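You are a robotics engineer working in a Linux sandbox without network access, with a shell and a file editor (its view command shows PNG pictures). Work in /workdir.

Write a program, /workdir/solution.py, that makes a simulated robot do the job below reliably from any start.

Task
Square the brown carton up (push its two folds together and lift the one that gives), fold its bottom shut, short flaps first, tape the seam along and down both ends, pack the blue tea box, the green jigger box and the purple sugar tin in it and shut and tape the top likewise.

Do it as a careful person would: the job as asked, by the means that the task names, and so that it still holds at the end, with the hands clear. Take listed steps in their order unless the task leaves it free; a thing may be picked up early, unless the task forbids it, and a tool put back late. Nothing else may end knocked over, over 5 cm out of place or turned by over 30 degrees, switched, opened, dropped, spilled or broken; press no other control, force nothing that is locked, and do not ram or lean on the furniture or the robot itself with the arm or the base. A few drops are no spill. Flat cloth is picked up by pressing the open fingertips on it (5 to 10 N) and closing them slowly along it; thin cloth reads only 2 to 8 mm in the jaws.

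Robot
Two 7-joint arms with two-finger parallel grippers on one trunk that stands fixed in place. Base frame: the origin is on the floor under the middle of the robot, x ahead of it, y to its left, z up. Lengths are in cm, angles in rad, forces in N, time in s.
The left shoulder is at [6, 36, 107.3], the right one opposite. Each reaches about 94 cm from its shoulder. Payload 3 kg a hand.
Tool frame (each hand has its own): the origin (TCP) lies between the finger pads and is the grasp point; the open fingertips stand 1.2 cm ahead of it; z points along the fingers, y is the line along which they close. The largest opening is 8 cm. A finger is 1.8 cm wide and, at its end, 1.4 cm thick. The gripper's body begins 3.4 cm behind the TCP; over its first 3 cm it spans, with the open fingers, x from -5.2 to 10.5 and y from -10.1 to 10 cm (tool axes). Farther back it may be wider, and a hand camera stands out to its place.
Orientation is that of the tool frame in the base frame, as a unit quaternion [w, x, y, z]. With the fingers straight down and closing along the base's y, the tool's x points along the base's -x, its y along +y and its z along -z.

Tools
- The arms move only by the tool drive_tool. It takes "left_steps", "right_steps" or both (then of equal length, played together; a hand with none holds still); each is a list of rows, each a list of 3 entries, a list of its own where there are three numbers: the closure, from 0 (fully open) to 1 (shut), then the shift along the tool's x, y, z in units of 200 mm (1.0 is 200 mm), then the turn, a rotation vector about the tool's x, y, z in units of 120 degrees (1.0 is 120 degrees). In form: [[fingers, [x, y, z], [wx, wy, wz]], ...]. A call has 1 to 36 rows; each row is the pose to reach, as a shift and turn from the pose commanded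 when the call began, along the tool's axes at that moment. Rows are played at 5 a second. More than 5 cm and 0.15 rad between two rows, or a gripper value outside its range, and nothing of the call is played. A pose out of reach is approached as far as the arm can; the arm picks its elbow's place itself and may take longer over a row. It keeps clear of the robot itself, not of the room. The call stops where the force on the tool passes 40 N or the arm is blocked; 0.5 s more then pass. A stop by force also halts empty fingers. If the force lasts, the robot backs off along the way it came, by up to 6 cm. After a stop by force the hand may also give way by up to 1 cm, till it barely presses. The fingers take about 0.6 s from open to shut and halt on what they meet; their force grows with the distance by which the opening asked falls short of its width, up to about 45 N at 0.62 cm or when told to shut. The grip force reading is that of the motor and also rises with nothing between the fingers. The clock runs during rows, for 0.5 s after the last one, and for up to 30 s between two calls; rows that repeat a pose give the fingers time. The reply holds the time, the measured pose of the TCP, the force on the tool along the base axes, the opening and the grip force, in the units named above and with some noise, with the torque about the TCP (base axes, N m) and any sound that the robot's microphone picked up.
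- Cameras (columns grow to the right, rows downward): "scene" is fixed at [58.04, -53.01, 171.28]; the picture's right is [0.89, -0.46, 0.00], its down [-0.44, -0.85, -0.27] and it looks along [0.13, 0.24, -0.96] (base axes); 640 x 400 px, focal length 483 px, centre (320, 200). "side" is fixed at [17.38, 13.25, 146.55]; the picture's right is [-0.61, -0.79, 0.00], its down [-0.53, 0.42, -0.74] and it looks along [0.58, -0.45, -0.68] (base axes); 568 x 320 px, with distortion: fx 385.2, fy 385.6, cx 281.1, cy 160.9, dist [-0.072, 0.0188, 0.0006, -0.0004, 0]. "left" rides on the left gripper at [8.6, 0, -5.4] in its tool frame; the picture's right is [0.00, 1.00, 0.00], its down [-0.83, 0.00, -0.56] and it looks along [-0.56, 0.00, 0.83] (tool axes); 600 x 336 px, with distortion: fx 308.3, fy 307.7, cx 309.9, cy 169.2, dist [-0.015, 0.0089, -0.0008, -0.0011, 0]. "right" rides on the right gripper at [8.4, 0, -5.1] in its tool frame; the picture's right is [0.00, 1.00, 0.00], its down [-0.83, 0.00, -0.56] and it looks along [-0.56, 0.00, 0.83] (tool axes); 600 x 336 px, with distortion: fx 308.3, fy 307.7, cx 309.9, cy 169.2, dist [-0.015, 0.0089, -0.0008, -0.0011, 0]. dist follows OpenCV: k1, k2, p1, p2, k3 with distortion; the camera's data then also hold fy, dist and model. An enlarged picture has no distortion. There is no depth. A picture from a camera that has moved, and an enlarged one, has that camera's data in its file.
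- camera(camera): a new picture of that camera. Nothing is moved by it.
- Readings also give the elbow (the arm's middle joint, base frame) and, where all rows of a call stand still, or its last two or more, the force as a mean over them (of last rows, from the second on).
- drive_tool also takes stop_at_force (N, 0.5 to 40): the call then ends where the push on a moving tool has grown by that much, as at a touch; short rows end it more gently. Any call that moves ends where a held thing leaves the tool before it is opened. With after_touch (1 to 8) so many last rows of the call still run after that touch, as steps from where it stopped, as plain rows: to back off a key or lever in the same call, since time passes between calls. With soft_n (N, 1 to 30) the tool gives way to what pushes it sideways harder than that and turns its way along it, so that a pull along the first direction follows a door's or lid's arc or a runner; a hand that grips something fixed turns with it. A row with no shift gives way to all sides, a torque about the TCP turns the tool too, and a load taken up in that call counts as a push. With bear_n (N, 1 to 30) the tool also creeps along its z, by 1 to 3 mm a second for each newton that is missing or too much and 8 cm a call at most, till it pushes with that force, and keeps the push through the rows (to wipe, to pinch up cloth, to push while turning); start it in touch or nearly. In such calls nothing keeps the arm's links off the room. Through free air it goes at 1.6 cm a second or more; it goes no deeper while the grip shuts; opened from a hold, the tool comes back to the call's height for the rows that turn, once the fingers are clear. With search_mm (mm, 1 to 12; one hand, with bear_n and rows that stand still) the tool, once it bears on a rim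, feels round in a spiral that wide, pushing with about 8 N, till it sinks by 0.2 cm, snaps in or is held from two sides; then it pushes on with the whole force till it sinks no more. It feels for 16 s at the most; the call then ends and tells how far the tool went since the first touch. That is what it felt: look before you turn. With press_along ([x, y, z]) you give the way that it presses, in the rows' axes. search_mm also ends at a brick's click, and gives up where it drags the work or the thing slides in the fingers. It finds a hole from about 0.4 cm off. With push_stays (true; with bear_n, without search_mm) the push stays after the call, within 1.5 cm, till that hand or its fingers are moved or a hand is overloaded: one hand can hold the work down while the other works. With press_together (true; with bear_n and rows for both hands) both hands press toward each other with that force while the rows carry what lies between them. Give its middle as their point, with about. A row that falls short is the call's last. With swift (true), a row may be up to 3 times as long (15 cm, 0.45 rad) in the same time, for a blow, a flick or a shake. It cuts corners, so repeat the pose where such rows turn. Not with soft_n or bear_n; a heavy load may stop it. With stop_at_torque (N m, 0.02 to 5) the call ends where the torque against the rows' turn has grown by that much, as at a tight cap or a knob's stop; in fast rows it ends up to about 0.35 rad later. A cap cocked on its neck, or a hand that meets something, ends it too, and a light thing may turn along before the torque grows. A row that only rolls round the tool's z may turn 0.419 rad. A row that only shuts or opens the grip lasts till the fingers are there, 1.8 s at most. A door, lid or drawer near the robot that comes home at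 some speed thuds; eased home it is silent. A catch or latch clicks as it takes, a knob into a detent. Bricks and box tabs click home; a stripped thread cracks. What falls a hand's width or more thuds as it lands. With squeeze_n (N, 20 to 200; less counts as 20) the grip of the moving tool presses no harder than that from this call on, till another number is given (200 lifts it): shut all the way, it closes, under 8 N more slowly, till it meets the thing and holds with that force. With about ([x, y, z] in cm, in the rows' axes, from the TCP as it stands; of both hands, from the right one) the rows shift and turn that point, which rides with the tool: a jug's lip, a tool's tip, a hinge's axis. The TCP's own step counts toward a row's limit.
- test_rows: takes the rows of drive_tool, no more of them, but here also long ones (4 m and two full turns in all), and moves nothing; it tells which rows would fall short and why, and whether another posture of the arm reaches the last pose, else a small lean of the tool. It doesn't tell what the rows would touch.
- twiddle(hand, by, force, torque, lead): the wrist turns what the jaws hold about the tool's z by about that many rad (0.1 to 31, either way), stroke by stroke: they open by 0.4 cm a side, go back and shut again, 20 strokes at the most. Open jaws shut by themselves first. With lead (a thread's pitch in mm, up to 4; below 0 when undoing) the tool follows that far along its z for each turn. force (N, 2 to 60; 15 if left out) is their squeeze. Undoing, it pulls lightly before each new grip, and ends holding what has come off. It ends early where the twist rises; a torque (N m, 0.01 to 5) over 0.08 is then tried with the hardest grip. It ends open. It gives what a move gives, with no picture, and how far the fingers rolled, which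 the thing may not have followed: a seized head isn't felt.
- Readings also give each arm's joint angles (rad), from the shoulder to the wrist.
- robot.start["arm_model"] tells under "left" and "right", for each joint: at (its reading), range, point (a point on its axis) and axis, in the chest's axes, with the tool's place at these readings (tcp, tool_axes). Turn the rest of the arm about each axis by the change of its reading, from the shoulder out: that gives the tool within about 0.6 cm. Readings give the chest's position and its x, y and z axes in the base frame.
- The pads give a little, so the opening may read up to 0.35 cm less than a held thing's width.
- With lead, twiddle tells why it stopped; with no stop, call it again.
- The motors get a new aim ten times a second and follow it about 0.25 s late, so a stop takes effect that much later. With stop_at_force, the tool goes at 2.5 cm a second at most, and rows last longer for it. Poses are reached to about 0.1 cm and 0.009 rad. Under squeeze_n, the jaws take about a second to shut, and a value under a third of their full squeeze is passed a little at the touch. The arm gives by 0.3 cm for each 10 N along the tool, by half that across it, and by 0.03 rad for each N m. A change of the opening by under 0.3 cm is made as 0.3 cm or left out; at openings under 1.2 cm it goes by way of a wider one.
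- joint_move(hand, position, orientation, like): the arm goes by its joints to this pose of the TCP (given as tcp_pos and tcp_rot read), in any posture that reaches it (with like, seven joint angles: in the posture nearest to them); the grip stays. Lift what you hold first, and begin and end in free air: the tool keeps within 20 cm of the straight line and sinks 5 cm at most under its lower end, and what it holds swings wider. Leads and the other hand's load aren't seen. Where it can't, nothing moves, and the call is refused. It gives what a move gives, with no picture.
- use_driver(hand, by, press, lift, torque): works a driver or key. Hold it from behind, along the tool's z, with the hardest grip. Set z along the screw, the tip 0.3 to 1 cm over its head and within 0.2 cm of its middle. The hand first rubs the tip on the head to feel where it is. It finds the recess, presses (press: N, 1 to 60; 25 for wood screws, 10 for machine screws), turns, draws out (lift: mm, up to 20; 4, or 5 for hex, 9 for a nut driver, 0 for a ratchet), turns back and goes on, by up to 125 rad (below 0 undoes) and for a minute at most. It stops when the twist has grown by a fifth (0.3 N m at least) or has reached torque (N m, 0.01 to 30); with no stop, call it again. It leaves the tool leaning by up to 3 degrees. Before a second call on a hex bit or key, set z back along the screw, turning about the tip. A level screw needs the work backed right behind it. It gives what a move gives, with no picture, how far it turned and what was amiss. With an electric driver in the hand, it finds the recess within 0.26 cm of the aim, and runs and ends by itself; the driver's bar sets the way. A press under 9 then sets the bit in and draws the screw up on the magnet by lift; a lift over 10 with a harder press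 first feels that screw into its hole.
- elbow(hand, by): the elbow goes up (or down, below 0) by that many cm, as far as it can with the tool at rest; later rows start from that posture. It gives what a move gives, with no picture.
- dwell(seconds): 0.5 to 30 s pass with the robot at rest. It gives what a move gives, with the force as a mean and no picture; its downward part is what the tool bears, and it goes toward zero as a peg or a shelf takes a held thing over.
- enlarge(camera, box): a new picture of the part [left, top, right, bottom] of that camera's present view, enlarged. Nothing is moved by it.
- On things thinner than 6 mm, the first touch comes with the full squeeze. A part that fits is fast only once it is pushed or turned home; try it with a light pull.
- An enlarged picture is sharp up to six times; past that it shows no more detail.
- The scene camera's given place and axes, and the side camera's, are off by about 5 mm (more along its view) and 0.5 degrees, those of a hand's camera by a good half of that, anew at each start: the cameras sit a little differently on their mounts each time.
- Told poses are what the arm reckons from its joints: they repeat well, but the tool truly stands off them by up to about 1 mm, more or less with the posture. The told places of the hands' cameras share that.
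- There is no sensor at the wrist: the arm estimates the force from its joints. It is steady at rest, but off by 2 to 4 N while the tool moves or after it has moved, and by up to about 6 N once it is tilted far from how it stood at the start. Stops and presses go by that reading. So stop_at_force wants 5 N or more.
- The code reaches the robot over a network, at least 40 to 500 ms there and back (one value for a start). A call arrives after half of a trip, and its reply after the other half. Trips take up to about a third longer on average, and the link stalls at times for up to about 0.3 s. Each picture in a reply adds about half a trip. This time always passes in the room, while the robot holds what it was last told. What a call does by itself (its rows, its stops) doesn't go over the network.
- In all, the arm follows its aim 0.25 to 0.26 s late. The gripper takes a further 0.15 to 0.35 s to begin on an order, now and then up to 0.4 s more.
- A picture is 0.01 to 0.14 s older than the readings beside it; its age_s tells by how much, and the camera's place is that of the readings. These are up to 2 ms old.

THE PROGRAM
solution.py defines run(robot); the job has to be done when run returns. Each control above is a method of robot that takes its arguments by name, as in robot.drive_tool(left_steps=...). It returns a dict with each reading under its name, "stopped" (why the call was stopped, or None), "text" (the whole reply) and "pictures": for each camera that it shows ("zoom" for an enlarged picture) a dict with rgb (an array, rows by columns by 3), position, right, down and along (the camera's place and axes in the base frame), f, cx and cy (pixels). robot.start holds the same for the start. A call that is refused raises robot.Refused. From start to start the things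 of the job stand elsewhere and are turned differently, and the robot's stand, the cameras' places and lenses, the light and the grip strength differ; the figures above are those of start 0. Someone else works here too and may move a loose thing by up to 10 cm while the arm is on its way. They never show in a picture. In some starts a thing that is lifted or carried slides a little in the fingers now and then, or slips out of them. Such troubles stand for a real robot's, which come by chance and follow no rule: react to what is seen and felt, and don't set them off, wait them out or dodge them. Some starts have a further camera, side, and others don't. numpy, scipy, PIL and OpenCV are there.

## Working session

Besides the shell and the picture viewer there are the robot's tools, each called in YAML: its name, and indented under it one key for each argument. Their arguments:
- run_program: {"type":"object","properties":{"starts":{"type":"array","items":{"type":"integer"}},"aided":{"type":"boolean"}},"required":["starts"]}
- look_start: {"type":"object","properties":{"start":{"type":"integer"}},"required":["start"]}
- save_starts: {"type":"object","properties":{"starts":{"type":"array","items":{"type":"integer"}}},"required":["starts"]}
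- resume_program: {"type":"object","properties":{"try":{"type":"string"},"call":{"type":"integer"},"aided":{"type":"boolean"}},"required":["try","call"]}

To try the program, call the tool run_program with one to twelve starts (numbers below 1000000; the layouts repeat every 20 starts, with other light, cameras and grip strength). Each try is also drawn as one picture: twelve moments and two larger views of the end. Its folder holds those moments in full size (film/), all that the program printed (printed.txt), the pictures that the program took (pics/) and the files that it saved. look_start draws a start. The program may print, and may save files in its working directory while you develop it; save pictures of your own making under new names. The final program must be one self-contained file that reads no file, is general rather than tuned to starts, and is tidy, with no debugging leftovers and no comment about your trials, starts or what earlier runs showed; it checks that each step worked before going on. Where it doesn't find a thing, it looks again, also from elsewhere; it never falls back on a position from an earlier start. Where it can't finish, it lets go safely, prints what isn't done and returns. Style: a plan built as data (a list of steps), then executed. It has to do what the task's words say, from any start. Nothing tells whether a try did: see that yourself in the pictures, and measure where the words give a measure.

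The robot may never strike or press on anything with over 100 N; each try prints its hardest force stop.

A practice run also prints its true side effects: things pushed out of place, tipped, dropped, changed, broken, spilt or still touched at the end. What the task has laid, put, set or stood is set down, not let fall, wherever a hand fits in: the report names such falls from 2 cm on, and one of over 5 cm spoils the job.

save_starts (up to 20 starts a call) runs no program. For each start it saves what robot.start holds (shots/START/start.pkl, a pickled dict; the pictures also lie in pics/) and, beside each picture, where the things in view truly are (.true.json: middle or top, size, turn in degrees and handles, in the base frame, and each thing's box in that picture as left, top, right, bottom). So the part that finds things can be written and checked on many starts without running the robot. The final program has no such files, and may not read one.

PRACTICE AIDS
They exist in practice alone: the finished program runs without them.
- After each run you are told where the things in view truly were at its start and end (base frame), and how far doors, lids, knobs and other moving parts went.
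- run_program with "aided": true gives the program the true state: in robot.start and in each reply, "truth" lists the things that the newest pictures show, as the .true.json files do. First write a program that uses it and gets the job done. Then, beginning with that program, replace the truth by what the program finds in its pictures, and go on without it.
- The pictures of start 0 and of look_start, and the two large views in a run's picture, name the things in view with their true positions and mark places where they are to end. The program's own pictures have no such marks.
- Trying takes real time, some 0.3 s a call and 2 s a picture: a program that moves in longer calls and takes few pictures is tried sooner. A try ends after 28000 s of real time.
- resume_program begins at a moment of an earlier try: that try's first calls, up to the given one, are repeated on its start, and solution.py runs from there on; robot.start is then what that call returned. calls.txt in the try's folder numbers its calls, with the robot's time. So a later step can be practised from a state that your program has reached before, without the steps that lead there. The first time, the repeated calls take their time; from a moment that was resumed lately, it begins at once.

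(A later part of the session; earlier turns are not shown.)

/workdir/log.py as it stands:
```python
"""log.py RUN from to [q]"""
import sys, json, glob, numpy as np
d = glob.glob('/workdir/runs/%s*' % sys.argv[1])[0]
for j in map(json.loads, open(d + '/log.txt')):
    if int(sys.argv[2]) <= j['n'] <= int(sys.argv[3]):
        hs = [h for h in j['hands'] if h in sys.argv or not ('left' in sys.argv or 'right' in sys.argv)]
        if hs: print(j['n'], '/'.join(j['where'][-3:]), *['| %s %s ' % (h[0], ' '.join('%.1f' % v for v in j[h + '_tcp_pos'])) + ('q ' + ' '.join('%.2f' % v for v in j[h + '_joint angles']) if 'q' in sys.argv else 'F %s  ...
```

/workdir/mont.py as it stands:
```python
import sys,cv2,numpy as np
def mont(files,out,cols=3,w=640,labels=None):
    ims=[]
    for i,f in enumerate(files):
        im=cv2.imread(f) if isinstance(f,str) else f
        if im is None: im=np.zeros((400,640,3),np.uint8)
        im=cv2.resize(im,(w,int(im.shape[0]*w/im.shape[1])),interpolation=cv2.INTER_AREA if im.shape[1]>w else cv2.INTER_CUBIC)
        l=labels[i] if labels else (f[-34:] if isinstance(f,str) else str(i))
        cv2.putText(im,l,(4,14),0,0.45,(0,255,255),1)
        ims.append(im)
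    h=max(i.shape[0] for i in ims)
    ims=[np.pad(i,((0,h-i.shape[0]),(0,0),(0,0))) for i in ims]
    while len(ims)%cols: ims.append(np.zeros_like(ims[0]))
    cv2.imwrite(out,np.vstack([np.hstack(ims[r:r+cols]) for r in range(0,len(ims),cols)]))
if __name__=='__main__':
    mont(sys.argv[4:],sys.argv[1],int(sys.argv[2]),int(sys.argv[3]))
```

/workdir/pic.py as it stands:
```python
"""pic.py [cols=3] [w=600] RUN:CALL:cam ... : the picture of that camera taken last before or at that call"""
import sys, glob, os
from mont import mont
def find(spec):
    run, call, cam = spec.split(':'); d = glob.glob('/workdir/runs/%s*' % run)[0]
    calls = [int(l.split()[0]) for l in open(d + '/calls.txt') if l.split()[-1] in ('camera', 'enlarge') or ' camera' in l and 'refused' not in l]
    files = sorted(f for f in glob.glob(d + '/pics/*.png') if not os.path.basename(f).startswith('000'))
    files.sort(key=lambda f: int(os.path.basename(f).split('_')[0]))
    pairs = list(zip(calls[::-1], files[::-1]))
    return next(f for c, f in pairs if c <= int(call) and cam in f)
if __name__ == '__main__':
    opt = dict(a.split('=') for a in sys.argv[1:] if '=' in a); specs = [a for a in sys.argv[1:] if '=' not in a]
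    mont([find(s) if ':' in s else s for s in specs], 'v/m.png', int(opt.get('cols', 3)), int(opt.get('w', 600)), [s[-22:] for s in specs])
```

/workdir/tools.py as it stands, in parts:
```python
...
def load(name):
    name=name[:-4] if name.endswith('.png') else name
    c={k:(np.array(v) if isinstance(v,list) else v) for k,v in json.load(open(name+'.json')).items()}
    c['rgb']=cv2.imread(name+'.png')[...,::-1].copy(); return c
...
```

```bash
cd /workdir; python3 pic.py 063_start15:216:scene 063_start15:216:side 063_start15:216:left 063_start15:216:right 063_start15:210:scene 063_start15:187:right cols=3 w=620; python3 log.py 063_start11 197 228
```

```text
198 to/approach/travel | l 69.8 0.4 102.0 F 0 -0 0 w7.20 | r 63.0 -18.5 101.8 F -1 0 0 w7.23  
204 fold_long_flaps/come_down | l 71.0 0.5 96.9 F -0 -1 1 w7.20 | r 64.1 -18.4 96.8 F -1 0 -0 w7.23  
205 fold_long_flaps | l 70.0 -2.7 96.0 F 6 14 6 w7.20 | r 65.7 -15.2 95.8 F -6 -16 5 w7.23  
206 fold_long_flaps | l 70.5 -2.3 95.5 F 2 6 2 w7.20 | r 66.2 -15.4 95.2 F -2 -8 3 w7.23  stopped in row 6 (right hand): the force on the to
207 fold_long_flaps/retracing | l 70.9 0.1 96.8 F 0 0 1 w7.20 | r 64.0 -18.1 96.8 F -0 -0 -0 w7.23  
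208 let_go/rest/rise | l 70.9 0.1 100.9 F -0 -1 -0 w7.20 | r 63.9 -18.0 100.9 F 1 -0 0 w7.23  
209 let_go/rest/travel | l 45.8 29.6 105.8 F 1 1 1 w7.20 | r 44.0 -45.5 105.9 F 1 0 0 w7.23  
210 to/approach/travel | l 70.9 0.2 101.8 F -1 1 1 w7.20 | r 63.9 -18.0 101.7 F -0 0 -1 w7.23  
215 fold_long_flaps/come_down | l 71.1 0.2 96.8 F 0 -1 1 w7.20 | r 63.6 -17.7 96.7 F -0 -0 -0 w7.23  
216 fold_long_flaps | l 70.2 -2.5 96.0 F 8 21 8 w7.20 | r 65.2 -14.8 95.9 F -10 -22 7 w7.23  
217 fold_long_flaps/retracing | l 71.1 0.2 96.8 F 0 -1 -0 w7.20 | r 63.6 -17.8 96.7 F -0 -1 -1 w7.23  
218 let_go/rest/rise | l 71.1 0.2 100.9 F -1 -1 -0 w7.20 | r 63.6 -17.7 100.8 F -0 1 -1 w7.23  
219 let_go/rest/travel | l 45.8 29.6 105.8 F 0 -0 1 w7.20 | r 44.0 -45.6 105.9 F 0 0 -1 w7.23  
220 to/approach/travel | l 71.1 0.2 101.8 F -1 1 1 w7.20 | r 63.6 -17.7 101.8 F -0 -1 -1 w7.23  
225 fold_long_flaps/come_down | l 71.4 0.1 96.8 F 0 -0 2 w7.20 | r 63.4 -17.5 96.7 F 1 1 1 w7.23  
226 fold_long_flaps | l 70.4 -2.5 96.1 F 8 20 8 w7.20 | r 65.0 -14.6 95.8 F -10 -23 8 w7.23  
227 fold_long_flaps/retracing | l 71.4 0.1 96.8 F -1 -0 0 w7.20 | r 63.4 -17.5 96.7 F -1 -0 -0 w7.23  
228 let_go/rest/rise | l 71.4 0.2 100.9 F 0 0 0 w7.20 | r 63.3 -17.5 100.8 F -0 1 -1 w7.23  
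```

View /workdir/v/m.png

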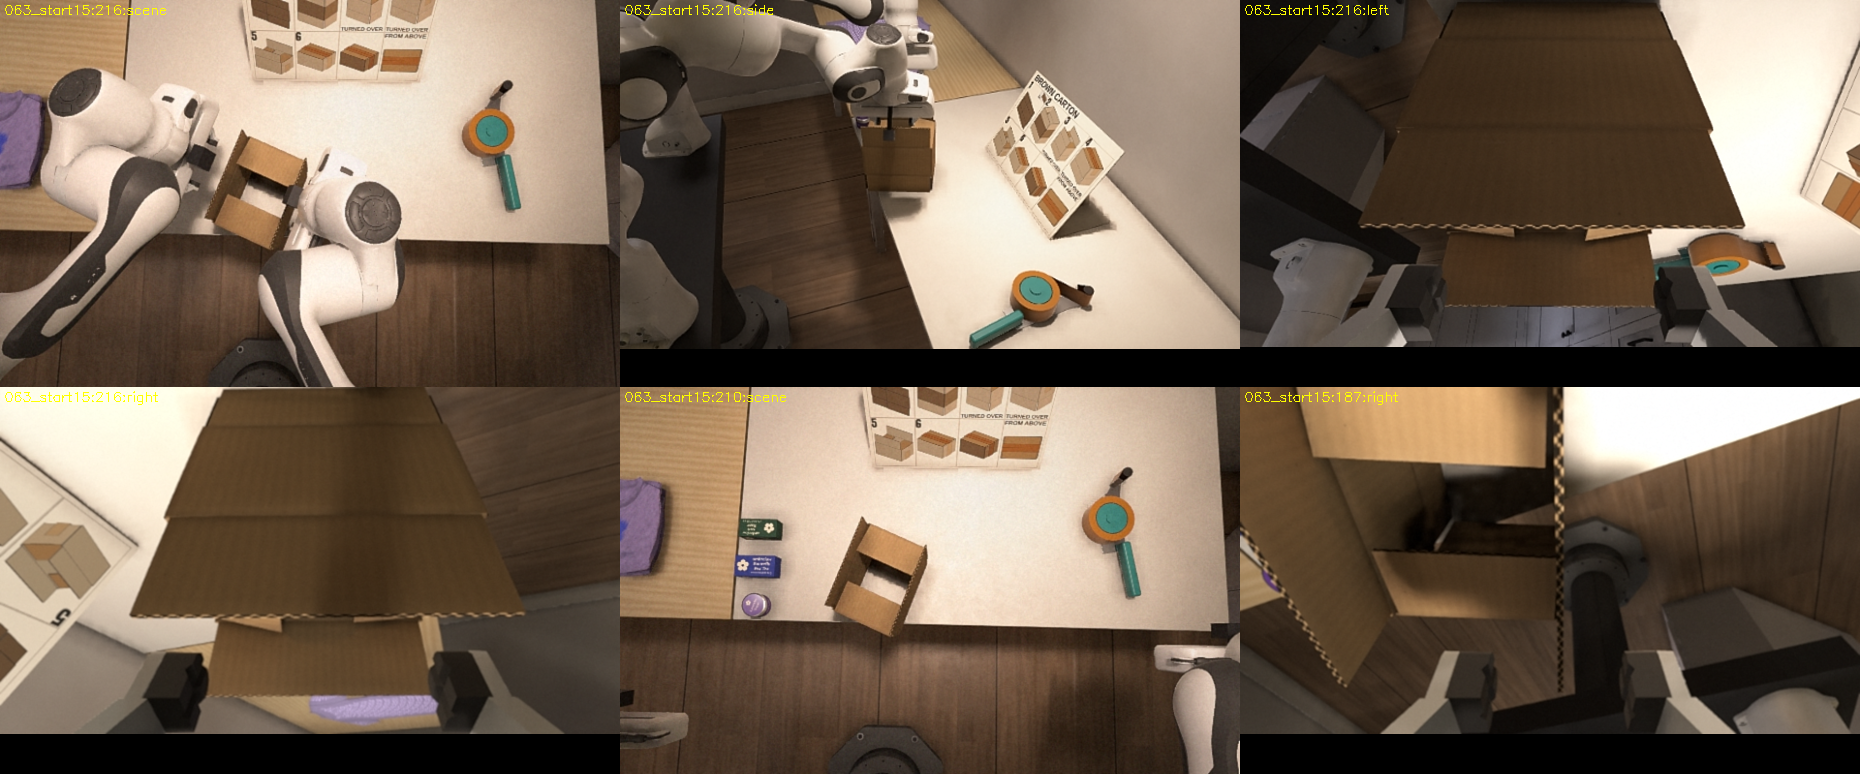

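```bash
cd /workdir; python3 - <<'E'
import json,numpy as np
for r in ('063_start15','063_start11'):
  for j in map(json.loads, open('runs/%s/states.txt'%r)):
    print(r, j['step'], {k: np.round(v,2).tolist() for k,v in j['white'].items()})
E
cat st.py | head -60; ls runs/063_start15/pics | head; cat runs/063_start15/pics/010_*.json | head -40
```

```text
063_start15 0 {'scene': [0.0, 0.0], 'side': [0.0, 0.0], 'left': [0.0, 0.0], 'right': [0.0, 0.0]}
063_start15 1 {'scene': [0.12, -0.12], 'side': [0.08, -0.1], 'left': [0.0, 0.0], 'right': [0.07, -0.11]}
063_start15 2 {'scene': [0.11, -0.12], 'side': [0.08, -0.1], 'left': [0.06, -0.08], 'right': [0.07, -0.11]}
063_start15 3 {'scene': [0.12, -0.12], 'side': [0.08, -0.11], 'left': [0.02, -0.05], 'right': [0.05, -0.09]}
063_start15 4 {'scene': [0.12, -0.12], 'side': [0.09, -0.12], 'left': [0.07, -0.08], 'right': [0.08, -0.11]}
063_start15 5 {'scene': [0.12, -0.12], 'side': [0.09, -0.12], 'left': [0.07, -0.08], 'right': [0.07, -0.11]}
063_start15 6 {'scene': [0.11, -0.11], 'side': [0.08, -0.11], 'left': [0.06, -0.08], 'right': [0.25, -0.38]}
063_start11 0 {'scene': [0.0, 0.0], 'side': [0.0, 0.0], 'left': [0.0, 0.0], 'right': [0.0, 0.0]}
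063_start11 1 {'scene': [-0.03, -0.03], 'side': [0.01, -0.03], 'left': [0.04, -0.07], 'right': [0.06, -0.09]}
063_start11 2 {'scene': [-0.03, -0.03], 'side': [0.01, -0.03], 'left': [0.04, -0.07], 'right': [0.06, -0.09]}
063_start11 3 {'scene': [-0.03, -0.03], 'side': [0.01, -0.03], 'left': [0.03, -0.07], 'right': [0.06, -0.1]}
063_start11 4 {'scene': [-0.03, -0.03], 'side': [0.01, -0.03], 'left': [0.04, -0.07], 'right': [0.05, -0.09]}
063_start11 5 {'scene': [-0.03, -0.03], 'side': [0.01, -0.03], 'left': [0.04, -0.07], 'right': [0.05, -0.09]}
063_start11 6 {'scene': [-0.03, -0.04], 'side': [0.01, -0.03], 'left': [0.04, -0.07], 'right': [0.05, -0.09]}
"""offline tests of the perception"""
import sys, pickle, time, lay, types
G={}
for n in ('a_geom','b_rig','c_sight','d_job'): exec(compile(open('/workdir/prog/%s.py'%n).read(),n,'exec'),G)
globals().update({k:v for k,v in G.items() if not k.startswith('__')})
from mont import mont
class Still:
    class Refused(Exception): pass
    def __init__(s,k): s.start=pickle.load(open('/workdir/shots/%d/start.pkl'%k,'rb'))
    def camera(s,camera):
        if camera not in s.start['pictures']: raise s.Refused()
        return dict(s.start,pictures={camera:s.start['pictures'][camera]})
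COL={BLUE:(255,0,0),TIN:(200,0,200),GREEN:(0,200,0),TEAL:(255,255,0),BROWN:(0,90,160),ORANGE:(0,200,255)}
def paint(P,rgb):
    im=cv2.cvtColor(cv2.cvtColor(rgb,cv2.COLOR_RGB2GRAY),cv2.COLOR_GRAY2BGR)
    for n,c in COL.items(): im[P.colour(n)]=c
    im[~P.free]=(rgb[...,::-1][~P.free]*np.array([.6,.6,1])).astype(np.uint8)
    return im
if __name__=='__main__':
    ims=[];L=[]
    for a in sys.argv[1:]:
        k,cam=a.split(':'); r=Still(int(k)); rig=Rig(r); d=r.start['pictures'][cam]
        P=Picture(d,robot_shape(rig,cam),np.zeros(2)); ims.append(paint(P,d['rgb'])); L.append(a+str(np.round(P.white,2)))
    mont(ims,'v/m.png',4,480,L)
000_left.json
000_left.png
000_right.json
000_right.png
000_scene.json
000_scene.png
000_side.json
000_side.png
002_scene.json
002_scene.png
{"position": [47.04, -104.68, 163.68], "right": [0.9499, -0.3124, 0.0], "down": [-0.2073, -0.6303, -0.7482], "along": [0.2338, 0.7107, -0.6635], "f": 401.8, "cx": 281.1, "cy": 160.9, "fy": 402.2, "dist": [-0.072, 0.0188, 0.0006, -0.0004, 0], "model": "radial", "age_s": 0.053}
```

```bash
cd /workdir; python3 pic.py 063_start11:203:scene 063_start11:203:left 063_start11:203:right 063_start11:197:right 063_start11:214:left 063_start11:214:right cols=3 w=620; python3 log.py 061 190 215; grep -n "^[4567] " -A4 runs/061_start11/sight.txt | cut -c1-200
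```

```text
190 fold_bottom_short_flaps | l 64.8 9.5 100.4 F 1 -1 -0 w5.18 | r 67.9 -27.2 100.3 F -0 0 -1 w5.18  
195 approach/rest/rise | l 64.8 9.5 101.0 F 2 -1 -0 w5.18  
196 approach/rest/travel | l 45.9 30.0 106.0 F 1 -0 0 w5.18  
198 to/approach/rise | r 67.9 -27.2 103.8 F -2 -1 -1 w5.18  
199 to/approach/travel | r 59.8 -9.4 103.7 F 0 -0 -0 w4.00  
200 close_in/to/approach | r 59.7 -9.3 100.2 F -2 0 1 w4.00  
205 turn_carton | r 59.9 -9.8 99.2 F -2 0 0 w4.00  
206 turn_carton | r 59.9 -9.8 95.7 F 1 -1 1 w4.00  
207 turn_carton/jaws | r 59.9 -9.8 95.7 F 1 -1 1 w0.35  
208 turn_carton | r 64.3 -15.2 95.7 F -1 0 -0 w0.35  
209 turn_carton/jaws | r 64.3 -15.2 95.8 F 0 -0 0 w4.03  
210 turn_carton | r 64.3 -15.2 103.7 F -0 1 -1 w4.03  
215 to/approach/travel | l 70.1 0.3 101.9 F 1 1 1 w7.20 | r 63.3 -18.7 101.8 F -1 -1 -0 w7.23  
35:4 fold the bottom's short flaps (call 179, t=251)
36-  #186 carton  (66.30, -8.89, -85.2 deg) [0.88 1.04] err -0.2 +0.3 -0 reck -0.1 +0.3 +1 bbf=1 btf=0 bw=89 fbf=0 ftf=0 lbf=0 ltf=0 lw=91 rbf=-0 rtf=-0 rw=91 0.3s
37-  #194 carton  (66.30, -8.95, -86.0 deg) [0.89 0.86] err -0.1 -0.0 -1 reck -0.1 +0.0 -0 bbf=1 btf=-0 bw=91 fbf=0 ftf=1 lbf=83 ltf=0 lw=89 rbf=83 rtf=-0 rw=89 0.3s
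38-  #194 prefers   [0.81 434.93]    0.0s
39-  #194 prefers   [0.80 442.04]    0.0s
40:5 turn the bottom's seam ahead (call 194, t=288)
41-  #204 carton  (66.38, -9.26, -85.0 deg) [0.95 0.76] err -0.1 -0.3 +0 reck -0.1 -0.0 -1 bbf=1 btf=-0 bw=91 fbf=0 ftf=1 lbf=83 ltf=0 lw=89 rbf=83 rtf=-0 rw=89 0.1s
42-  #214 carton  (66.66, -9.25, -20.0 deg) [0.99 0.87] err +0.5 -0.2 +0 reck +0.3 +0.0 +0 bbf=1 btf=0 bw=93 fbf=-0 ftf=1 lbf=83 ltf=0 lw=87 rbf=83 rtf=-0 rw=87 0.1s
43:6 fold the bottom's long flaps (call 214, t=320)
44-  #220 carton  (66.77, -8.59, -21.2 deg) [0.91 0.81] err +0.6 +0.4 -1 reck +0.5 -0.2 +0 bbf=1 btf=0 bw=93 fbf=-0 ftf=1 lbf=83 ltf=0 lw=87 rbf=83 rtf=-0 rw=87 0.1s
45-  #232 carton  (66.70, -8.06, -27.8 deg) [0.97 0.75] err +0.3 +0.3 -7 reck +0.4 -0.2 -0 bbf=52 btf=1 bw=90 fbf=52 ftf=1 lbf=87 ltf=0 lw=90 rbf=87 rtf=-0 rw=90 0.3s
46-  #232 prefers   [0.99 10127.79]    0.0s
47-  #232 prefers   [0.61 5067.84]    0.0s
48:7 tape the bottom (call 232, t=351)
49-  #238 gun  (75.26, -60.03, 10.2 deg) [0.35 1.08 0.55 1.13]    0.5s
50-  #244 gun  (74.38, -60.03, 9.5 deg) [0.73 1.09 0.82 1.15] err -0.6 +0.1 -0 reck +0.3 +0.1 +0  1.5s
51-  #253 carton  (66.63, -8.16, -21.0 deg) [0.97 0.75] err +0.2 +0.2 +0 reck +0.3 +0.3 -7 bbf=52 btf=1 bw=90 fbf=52 ftf=1 lbf=87 ltf=0 lw=90 rbf=87 rw=90 0.3s
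52-  #258 carton  (66.69, -8.18, -21.2 deg) [0.97 0.76] err +0.3 +0.2 -0 reck +0.2 +0.2 +0 bbf=52 btf=1 bw=90 fbf=52 ftf=1 lbf=87 ltf=0 lw=90 rbf=87 rw=90 0.1s
```

View /workdir/v/m.png

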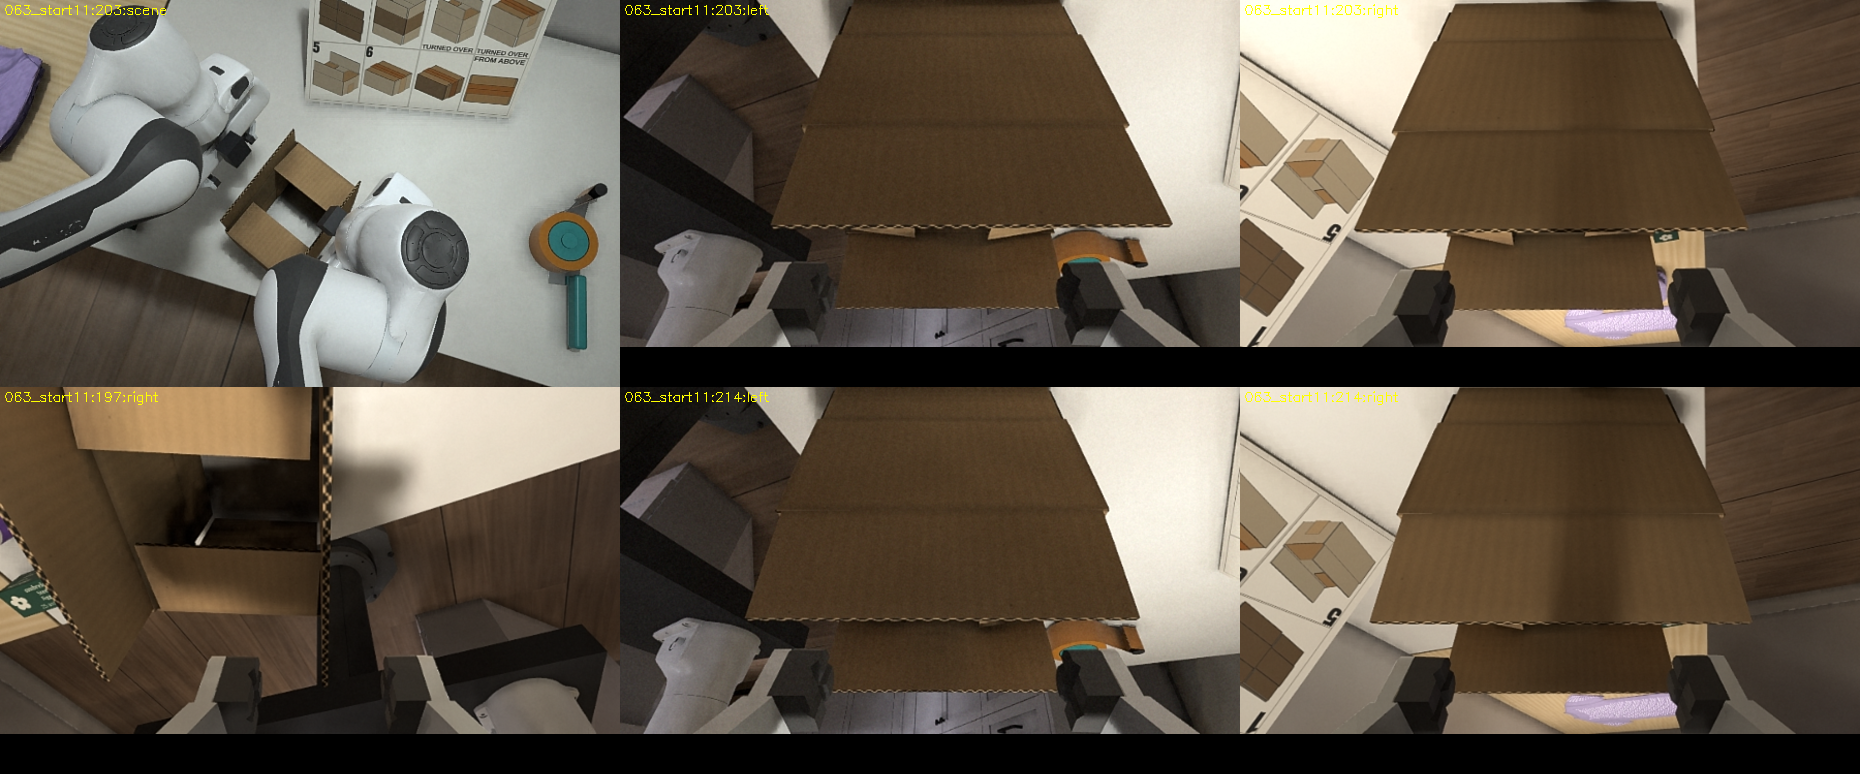

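```bash
cd /workdir; ls runs/063_start11 runs/056_start7; for r in 056_start7 057_start7 063_start11; do echo == $r; head -c 2500 runs/$r/printed.txt; done; cat sub.py; cat dry.py
```

```text
runs/056_start7:
calls.txt
film
film.png
log.txt
pics
printed.txt
solution.py
states.txt

runs/063_start11:
calls.txt
film
film.png
log.txt
pics
printed.txt
sight.txt
solution.py
states.txt
== 056_start7
13 bend the top's short flaps out (call 182, t=473)
   carton (66.29, -9.17, -21.0 deg) expected (66.38, -9.03, -20.0 deg) tilt 90 bbf=90 btf=-82 bw=90 fbf=90 ftf=-83 lbf=90 ltf=-84 lw=90 rbf=90 rtf=-85 rw=90
14 pack the blue tea box (call 191, t=505)
15 pack the green jigger box (call 206, t=539)
16 pack the purple sugar tin (call 220, t=567)
17 fold the top's short flaps (call 234, t=600)
   carton (66.59, -9.37, -21.0 deg) expected (66.29, -9.17, -21.0 deg) tilt 90 bbf=90 btf=-82 bw=90 fbf=90 ftf=-83 lbf=90 ltf=83 lw=90 rbf=90 rtf=84 rw=90
18 fold the top's long flaps (call 244, t=639)
   carton (66.69, -9.27, -21.0 deg) expected (66.59, -9.37, -21.0 deg) tilt 90 bbf=90 btf=35 bw=90 fbf=90 ftf=34 lbf=90 ltf=85 lw=90 rbf=90 rtf=85 rw=90
== 057_start7
19 take the tape gun again (call 255, t=673)
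20 tape the top (call 265, t=698)
21 put the tape gun back again (call 295, t=775)
22 clear the hands (call 301, t=795)
== 063_start11
step 6 call 207 ['fold_long_flaps', 'both', 'play', 'need']
fold the bottom's long flaps: a move was stopped: stopped in row 6 (right hand): the force on the tool passed its limit at 49 N (the readings are from after the stop); the commanded pose is now the measured one
step 6 call 217 ['fold_long_flaps', 'need']
fold the bottom's long flaps: the long flaps are jammed
step 6 call 227 ['fold_long_flaps', 'need']
fold the bottom's long flaps: the long flaps are jammed
GAVE UP at 6
carton 67.47 -8.66 -23.9
def sub(name, old, new, count=1):
    path = '/workdir/prog/%s.py' % {'a': 'a_geom', 'b': 'b_rig', 'c': 'c_sight', 'd': 'd_job', 'e': 'e_run', 'z': 'z_dev'}[name]
    s = open(path).read()
    assert old in s, (path, old[:70])
    open(path, 'w').write(s.replace(old, new, count))
def between(name, a, b, new):
    path = '/workdir/prog/%s.py' % {'a': 'a_geom', 'b': 'b_rig', 'c': 'c_sight', 'd': 'd_job', 'e': 'e_run', 'z': 'z_dev'}[name]
    s = open(path).read(); i = s.index(a); j = s.index(b, i)
    open(path, 'w').write(s[:i] + new + s[j:])
"""kinematic dry run: python3 dry.py starts..."""
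import sys, pickle, copy, time
import lay
G = {}
for n in ('a_geom', 'b_rig', 'c_sight', 'd_job'): exec(compile(open('/workdir/prog/%s.py' % n).read(), n, 'exec'), G)
globals().update({k: v for k, v in G.items() if not k.startswith('__')})
SOFT = ('fingers', 'press on', 'between', 'tape', 'does not go')
def soft_need(c, msg):
    if not c and not any(w in msg for w in SOFT): raise Trouble(msg)
G['need'] = soft_need
BOXES = [((-3.2, 3.2), (-10, 10), (-9.5, -3.4)), ((6.7, 10.5), (-2.1, 2.1), (-7.5, -3.4)), ((-6.5, -3.2), (-2.1, 2.1), (-9, -4.5)), ((-4.5, 4.5), (-4.5, 4.5), (-25, -9.5))]
PTS = np.array([(x, y, z) for bx, by, bz in BOXES for x in np.linspace(*bx, 3) for y in np.linspace(*by, 5) for z in np.linspace(*bz, 4)])
def boxdist(P):
    return min(np.linalg.norm(np.maximum(np.abs(P - np.mean(b, 1)) - np.diff(b, axis=1)[:, 0] / 2, 0), axis=1).min() for b in BOXES)
class Fake:
    class Refused(Exception): pass
    def __init__(s, k):
        s.start = pickle.load(open('/workdir/shots/%d/start.pkl' % k, 'rb')); s.r = dict(s.start); s.r['stopped'] = None
        chest = np.array(s.start['chest position']); s.arm = {h: Arm(s.start['arm_model'][h], chest) for h in HANDS}
        s.q = {h: np.array(s.start[h + '_joint angles']) for h in HANDS}; s.cmd = {}
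        for h in HANDS:
            w, x, y, z = s.start[h + '_tcp_rot']; s.cmd[h] = (np.array(s.start[h + '_tcp_pos']), Rotation.from_quat([x, y, z, w]).as_matrix())
        s.reset(); s.calls = s.rows = 0
    def reset(s): s.worst = (0,); s.gap = (99,); s.wr = (99,); s.low = (99,); s.margin = (9,); s.spare = (99,)
    def dwell(s, seconds): return s.r
    def elbow(s, hand, by):
        A = s.arm[hand]; q = s.q[hand]; p, R = s.cmd[hand]; z0 = A.forward(q)[2][3][2]; s.calls += 1
        for _ in range(80):
            now, _, P, ax = A.forward(q); n = np.linalg.svd(np.vstack([np.cross(ax, now - P).T / 30, ax.T]))[2][-1]
            c = [A.solve(p, R, q + d * .04 * n, .03) for d in (1, -1)]; c = [(A.forward(k)[2][3][2] * np.sign(by), k) for k, m in c if m < .1]
            if not c: break
            z, k = max(c, key=lambda a: a[0])
            if z < P[3][2] * np.sign(by) + .005 or abs(P[3][2] - z0) > abs(by): break
            q = k
        s.q[hand] = q; s.r[hand + '_joint angles'] = q.tolist(); s.r[hand + '_elbow'] = A.forward(q)[2][3].tolist(); return s.r
    def drive_tool(s, **kw):
        s.calls += 1; base = dict(s.cmd); hs = [h for h in HANDS if h + '_steps' in kw]
        line = [f.f_lineno for f in frames() if f.f_code.co_filename == 'd_job'][0]
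        for i in range(len(kw[hs[0] + '_steps'])):
            s.rows += 1
            for h in hs:
                g, d, w = kw[h + '_steps'][i]; p0, R0 = base[h]
                p, R = p0 + R0 @ np.array(d) * 20, R0 @ spin(np.array(w) * math.radians(120)); s.cmd[h] = (p, R); A = s.arm[h]
                s.q[h], m = A.solve(p, R, s.q[h], .03)
                if opt.get('rows') == str(i_step[0]): print('       ', h, np.round(p, 1), np.round(s.q[h], 2), round(m, 1), line)
                s.worst = max(s.worst, (round(float(m), 2), h, line, np.round(s.q[h], 2).tolist())); s.spare = min(s.spare, (round(float(A.spare(p, R)), 1), h, line))
                mg = np.minimum(s.q[h] - A.low, A.high - s.q[h]); s.margin = min(s.margin, (round(float(mg.min()), 2), h, 'q%d' % (mg.argmin() + 1), line))
                s.low = min(s.low, (round(float((p + PTS @ R.T)[:, 2].min()) - 74, 1), h, line))
                x, y, z, w = Rotation.from_matrix(R).as_quat()
                s.r.update({h + '_tcp_pos': p.tolist(), h + '_tcp_rot': [w, x, y, z], h + '_joint angles': s.q[h].tolist(), h + '_width': 8 * (1 - g), h + '_elbow': A.forward(s.q[h])[2][3].tolist()})
            (pl, Rl), (pr, Rr) = s.cmd['left'], s.cmd['right']
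            s.wr = min(s.wr, (round(float(np.linalg.norm(pl - 21 * Rl[:, 2] - pr + 21 * Rr[:, 2])), 1), line))
            if np.linalg.norm(pl - pr) < 45: s.gap = min(s.gap, (round(float(boxdist((pl + PTS @ Rl.T - pr) @ Rr)), 1), line))
        return s.r
def frames():
    f = sys._getframe()
    while f: yield f; f = f.f_back
class FakeSight(Sight):
    def look(s, *a): return []
    def item(s, P, name, near=None):
        if near: return near
        t = T[name]; return Place(*t['centre'][:2], 0 if name == TIN else t['yaw'])
    def gun(s, P, near=None): return near or Place(*GUNS[k % 20], 10)
    def flat(s, P, near=None): return near or Place(*T['brown carton']['centre'][:2], T['brown carton']['yaw'])
    def table_edge(s, P): return float(opt.get('edge', EDGE.get(k, 52)))
    def carton(s, P, form, near): return near
    def prefers(s, *a): return 1
    def taped(s, *a): return 1
    def inside(s, P, name, c): s.asked = getattr(s, 'asked', []) + [name]; return 99 * (s.asked.count(name) > 1)
GUNS = [(75,-70),(75,-65),(80,-70),(75,-60),(75,-65),(75,-60),(80,-60),(75,-65),(75,-65),(75,-70),(75,-65),(75,-60),(75,-60),(80,-60),(75,-70),(85,-60),(80,-60),(75,-60),(75,-60),(75,-60)]
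EDGE = {15: 62.5, 2: 58, 6: 57.5, 13: 57.5, 16: 57}
G['Sight'] = FakeSight; Job.check_hold = lambda s: None; Job.holds_gun = lambda s: s.rig.closure['right'] == 1 and s.held is None
Job.squeeze = lambda s, free: 33 if s.rig.aim['right'][0][2] < 76 else 0
Rig.bear = lambda s, hands, *a, **k: dict.fromkeys(hands, 0.)
take0, set0 = Job.take, Job.set_down
def take(s, name, *a, **k):
    g = take0(s, name, *a, **k); 't' in sys.argv and print('     take', name, s.items[name], g.hand, 'turn', g.turn, 'skew', g.skew, 'pitch', g.pitch, 'roll', g.roll, 'back', g.back, end=' '); return g
def set_down(s, place): 't' in sys.argv and print('->', place); set0(s, place)
Job.take, Job.set_down = take, set_down
i_step = [0]
opt = dict(a.split('=') for a in sys.argv[1:] if '=' in a)
if 'top' in opt:
    init0 = Bench.__init__
    def init(s, edge):
        init0(s, edge); v = [float(a) for a in opt['top'].split(',')]; s.packing = Place(s.packing.c[0], v[1] if len(v) > 1 else s.packing.c[1], v[0])
    Bench.__init__ = init
for k in [int(a) for a in sys.argv[1:] if a.isdigit()]:
    T = lay.truth(k); r = Fake(k); job = Job(r); print('START', k)
    for i, (words, action, *args) in enumerate(PLAN[:int(opt.get('last', 99)) + 1]):
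        r.reset(); t = time.time(); i_step[0] = i
        if i == 2 and 'skip' in opt: pass
        try: action(job, *args)
        except Trouble as e: print('  TROUBLE', i, words, e); break
        F = lambda t: ' '.join(str(v)[:5] if isinstance(v, str) else str(v) for v in t)
        out = [('miss', r.worst, r.worst[0] > .15), ('gap', r.gap, r.gap[0] < .8), ('wrists', r.wr, r.wr[0] < 21.5), ('low', r.low, r.low[0] < .7 and i != 2), ('margin', r.margin, r.margin[0] < .1), ('spare', r.spare, r.spare[0] < .3)]
        out = ['%s %s' % (n, F(t)) for n, t, bad in out if bad or 'v' in sys.argv]
        if out: print('  %d %s:' % (i, words[:16]), ' | '.join(out))
        if r.worst[0] > 2: break
    print('  calls', r.calls, 'rows', r.rows)
```

```bash
cd /workdir; python3 log.py 063_start11 169 174; python3 log.py 063_start15 159 164; python3 log.py 056 234 256; python3 log.py 061 220 229; python3 - <<'E'
import json,glob
for f in glob.glob('/workdir/shots/7/pics/*scene.true.json'):
    for t in json.load(open(f)) if isinstance(json.load(open(f)),list) else json.load(open(f))['things']:
        print(t)
E
```

```text
170 fold_bottom_short_flaps | l 65.6 -0.8 90.7 F 2 -7 8 w5.18 | r 67.2 -17.5 90.6 F -1 4 6 w5.18  
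172 fold_bottom_short_flaps | l 65.7 -1.2 94.0 F 1 -1 0 w5.18 | r 67.2 -16.9 93.9 F -1 -1 0 w5.18  
173 fold_bottom_short_flaps | l 64.8 9.4 100.4 F 1 -1 0 w5.18 | r 68.1 -27.4 100.3 F -0 0 -1 w5.18  
160 fold_bottom_short_flaps | l 70.6 2.4 90.7 F 1 -3 6 w5.22 | r 72.2 -14.2 90.8 F -1 2 9 w5.18  
162 fold_bottom_short_flaps | l 70.8 2.0 94.0 F 1 0 1 w5.22 | r 72.0 -13.5 94.0 F 1 1 -0 w5.18  
163 fold_bottom_short_flaps | l 69.8 12.5 100.4 F 0 2 1 w5.22 | r 73.0 -24.0 100.4 F 2 -0 2 w5.18  
234 pack/rise | l 61.2 -7.2 93.5 F 1 0 0 w6.31  
235 raise_flaps/come_down/rise | l 61.2 -7.2 95.4 F 0 0 -0 w6.31  
236 raise_flaps/come_down/travel | l 48.4 -5.6 95.5 F -0 2 -0 w2.39 | r 81.9 -18.2 95.6 F 0 0 -2 w2.38  
237 raise_flaps/come_down/both | l 48.4 -5.5 84.7 F -0 1 1 w2.39 | r 81.9 -18.3 84.8 F -0 0 -0 w2.38  
238 fold_top_short_flaps/raise_flaps/both | l 54.1 -7.7 89.5 F -2 0 0 w2.39 | r 76.2 -16.1 89.5 F 2 -1 -2 w2.38  
239 fold_top_short_flaps/both | l 58.4 -9.4 83.5 F 5 -2 5 w2.39 | r 72.1 -14.4 83.2 F -4 3 2 w2.38  
241 fold_top_short_flaps/both | l 57.6 -9.1 87.4 F -1 0 0 w2.39 | r 72.7 -14.8 87.4 F 1 -0 -4 w2.38  
242 fold_top_short_flaps/draw_back/rise | l 57.6 -9.1 95.5 F -0 0 1 w2.39 | r 72.7 -14.8 95.4 F 0 1 -2 w2.38  
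243 fold_top_short_flaps/draw_back | l 57.6 -0.1 95.6 F -0 0 0 w2.39 | r 72.7 -23.7 95.5 F 1 2 -2 w2.38  
245 raise_flaps/come_down/travel | l 68.8 6.5 95.5 F 0 0 0 w7.18 | r 57.7 -22.6 95.5 F 0 1 -1 w7.20  
246 raise_flaps/come_down/both | l 68.8 6.4 85.3 F -0 1 -0 w7.18 | r 57.8 -22.7 85.3 F 1 1 -3 w7.20  
247 fold_long_flaps/raise_flaps/both | l 66.4 0.2 90.6 F -0 3 -0 w7.18 | r 60.1 -16.4 90.6 F -0 -5 -2 w7.20  
248 fold_long_flaps/both | l 65.4 -2.6 89.3 F 1 2 3 w7.18 | r 61.2 -13.7 89.3 F -2 -4 -0 w7.20  
249 fold_long_flaps/both | l 64.5 -5.0 87.8 F 2 2 2 w7.16 | r 62.1 -11.3 87.8 F -2 -4 1 w7.20  
250 fold_long_flaps/both | l 64.4 -5.0 86.0 F -2 -2 10 w7.16 | r 62.0 -11.3 86.0 F 1 0 10 w7.20  
252 fold_long_flaps/both | l 65.3 -2.6 89.1 F -1 0 -1 w7.18 | r 61.2 -13.6 89.2 F 1 0 -0 w7.20  
253 fold_long_flaps/draw_back/rise | l 65.3 -2.6 95.5 F 0 -1 -1 w7.18 | r 61.2 -13.5 95.5 F -0 -1 -3 w7.20  
254 fold_long_flaps/draw_back | l 65.3 6.3 95.5 F -1 -0 -1 w7.18 | r 61.2 -22.6 95.5 F 1 -1 -2 w7.20  
221 fold_long_flaps/come_down | l 70.4 0.8 96.9 F 1 0 1 w7.20 | r 63.2 -17.9 96.8 F -2 0 -0 w7.23  
222 fold_long_flaps | l 69.1 -2.9 95.9 F 3 4 5 w7.20 | r 64.8 -14.3 95.6 F -2 -8 3 w7.23  
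223 fold_long_flaps | l 68.2 -5.1 94.3 F 5 5 5 w7.20 | r 65.7 -12.0 94.1 F -4 -9 4 w7.23  
224 fold_long_flaps | l 68.0 -5.4 92.5 F -2 -4 8 w7.17 | r 65.6 -11.8 92.4 F 3 3 6 w7.20  
226 fold_long_flaps | l 68.9 -3.1 95.5 F 0 -1 1 w7.20 | r 64.8 -14.0 95.5 F -0 -0 -1 w7.23  
227 fold_long_flaps/draw_back/rise | l 68.9 -3.0 101.9 F -0 0 -0 w7.20 | r 64.8 -14.1 101.7 F 1 -2 -2 w7.23  
228 fold_long_flaps/draw_back | l 68.8 5.8 101.9 F -0 -2 1 w7.20 | r 64.7 -23.0 101.8 F -0 -1 0 w7.23  
{'name': 'brown carton', 'centre': [65.2, -26.4, 74.2], 'size': [19.0, 10.1, 0.4], 'yaw': -83.0, 'tilt': 0, 'foot_top_z': [74.0, 74.3]}
{'name': 'blue tea box', 'centre': [75.6, -5.8, 76.1], 'size': [9.5, 5.0, 4.2], 'yaw': 95.0, 'tilt': 0, 'foot_top_z': [74.0, 78.2], 'box': [270, 156, 304, 195]}
{'name': 'brown carton inside', 'top': [60.8, -27.0, 80.8], 'size': [17.8, 11.8], 'yaw': -83.0}
{'name': 'green jigger box', 'centre': [76.8, 15.2, 76.1], 'size': [9.0, 4.4, 4.2], 'yaw': 19.0, 'tilt': 0, 'foot_top_z': [74.0, 78.2], 'box': [239, 103, 271, 138]}
{'name': 'purple sugar tin', 'centre': [66.3, 5.7, 76.0], 'size': [5.6, 5.6, 4.0], 'yaw': 93.0, 'tilt': 0, 'foot_top_z': [74.0, 78.0], 'box': [228, 149, 250, 172]}
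{'name': 'brown carton left bottom flap', 'centre': [56.9, -24.5, 74.8], 'handles': [[54.7, -26.9, 74.9]], 'moves': 'turns', 'axis': [0.13, -0.99, 0.03], 'pivot': [60.2, -24.1, 74.8], 'now': 0.0, 'shut_open': [90.0, 0.0], 'box': [244, 241, 287, 292]}
{'name': 'brown carton front bottom flap', 'centre': [56.9, -27.5, 74.2], 'handles': [[54.1, -24.8, 74.2]], 'moves': 'turns', 'axis': [-0.13, 0.99, 0.0], 'pivot': [60.2, -27.1, 74.2], 'now': 0.0, 'shut_open': [90.0, 0.0], 'box': [250, 271, 287, 305]}
{'name': 'brown carton back bottom flap', 'centre': [58.6, -40.4, 75.0], 'handles': [[56.5, -43.8, 75.0]], 'moves': 'turns', 'axis': [0.13, -0.99, 0.0], 'pivot': [61.9, -40.0, 75.0], 'now': 0.0, 'shut_open': [90.0, 0.0], 'box': [267, 279, 333, 354]}
{'name': 'brown carton left wall', 'centre': [64.8, -23.4, 74.8], 'moves': 'turns', 'axis': [-0.99, -0.13, 0.0], 'pivot': [65.7, -29.9, 74.8], 'now': 2.0, 'shut_open': [90.0, 0.0], 'box': [258, 219, 315, 276]}
{'name': 'brown carton right bottom flap', 'centre': [59.4, -43.3, 74.4], 'handles': [[56.7, -41.6, 74.3]], 'moves': 'turns', 'axis': [-0.13, 0.99, -0.03], 'pivot': [62.7, -42.9, 74.4], 'now': -0.0, 'shut_open': [90.0, 0.0]}
{'name': 'brown carton back wall', 'centre': [66.9, -39.3, 75.0], 'moves': 'turns', 'axis': [-0.99, -0.13, 0.0], 'pivot': [68.1, -48.7, 74.8], 'now': 178.0, 'shut_open': [90.0, 0.0], 'box': [286, 253, 365, 337]}
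{'name': 'brown carton right wall', 'centre': [67.3, -42.3, 74.4], 'moves': 'turns', 'axis': [-0.99, -0.13, 0.0], 'pivot': [66.5, -35.9, 74.3], 'now': 2.0, 'shut_open': [90.0, 0.0]}
{'name': 'brown carton left top flap', 'centre': [72.8, -22.4, 74.8], 'handles': [[75.2, -22.1, 74.8]], 'moves': 'turns', 'axis': [-0.13, 0.99, -0.03], 'pivot': [69.5, -22.8, 74.8], 'now': 0.0, 'shut_open': [90.0, 0.0], 'box': [286, 206, 333, 253]}
{'name': 'brown carton front top flap', 'centre': [73.5, -25.3, 74.2], 'handles': [[76.0, -25.0, 74.2]], 'moves': 'turns', 'axis': [0.13, -0.99, 0.0], 'pivot': [70.3, -25.8, 74.2], 'now': 0.0, 'shut_open': [90.0, 0.0], 'box': [305, 205, 335, 253]}
{'name': 'brown carton back top flap', 'centre': [75.2, -38.2, 75.0], 'handles': [[77.7, -37.9, 75.0]], 'moves': 'turns', 'axis': [-0.13, 0.99, 0.0], 'pivot': [71.9, -38.7, 75.0], 'now': 0.0, 'shut_open': [90.0, 0.0], 'box': [318, 239, 383, 308]}
```

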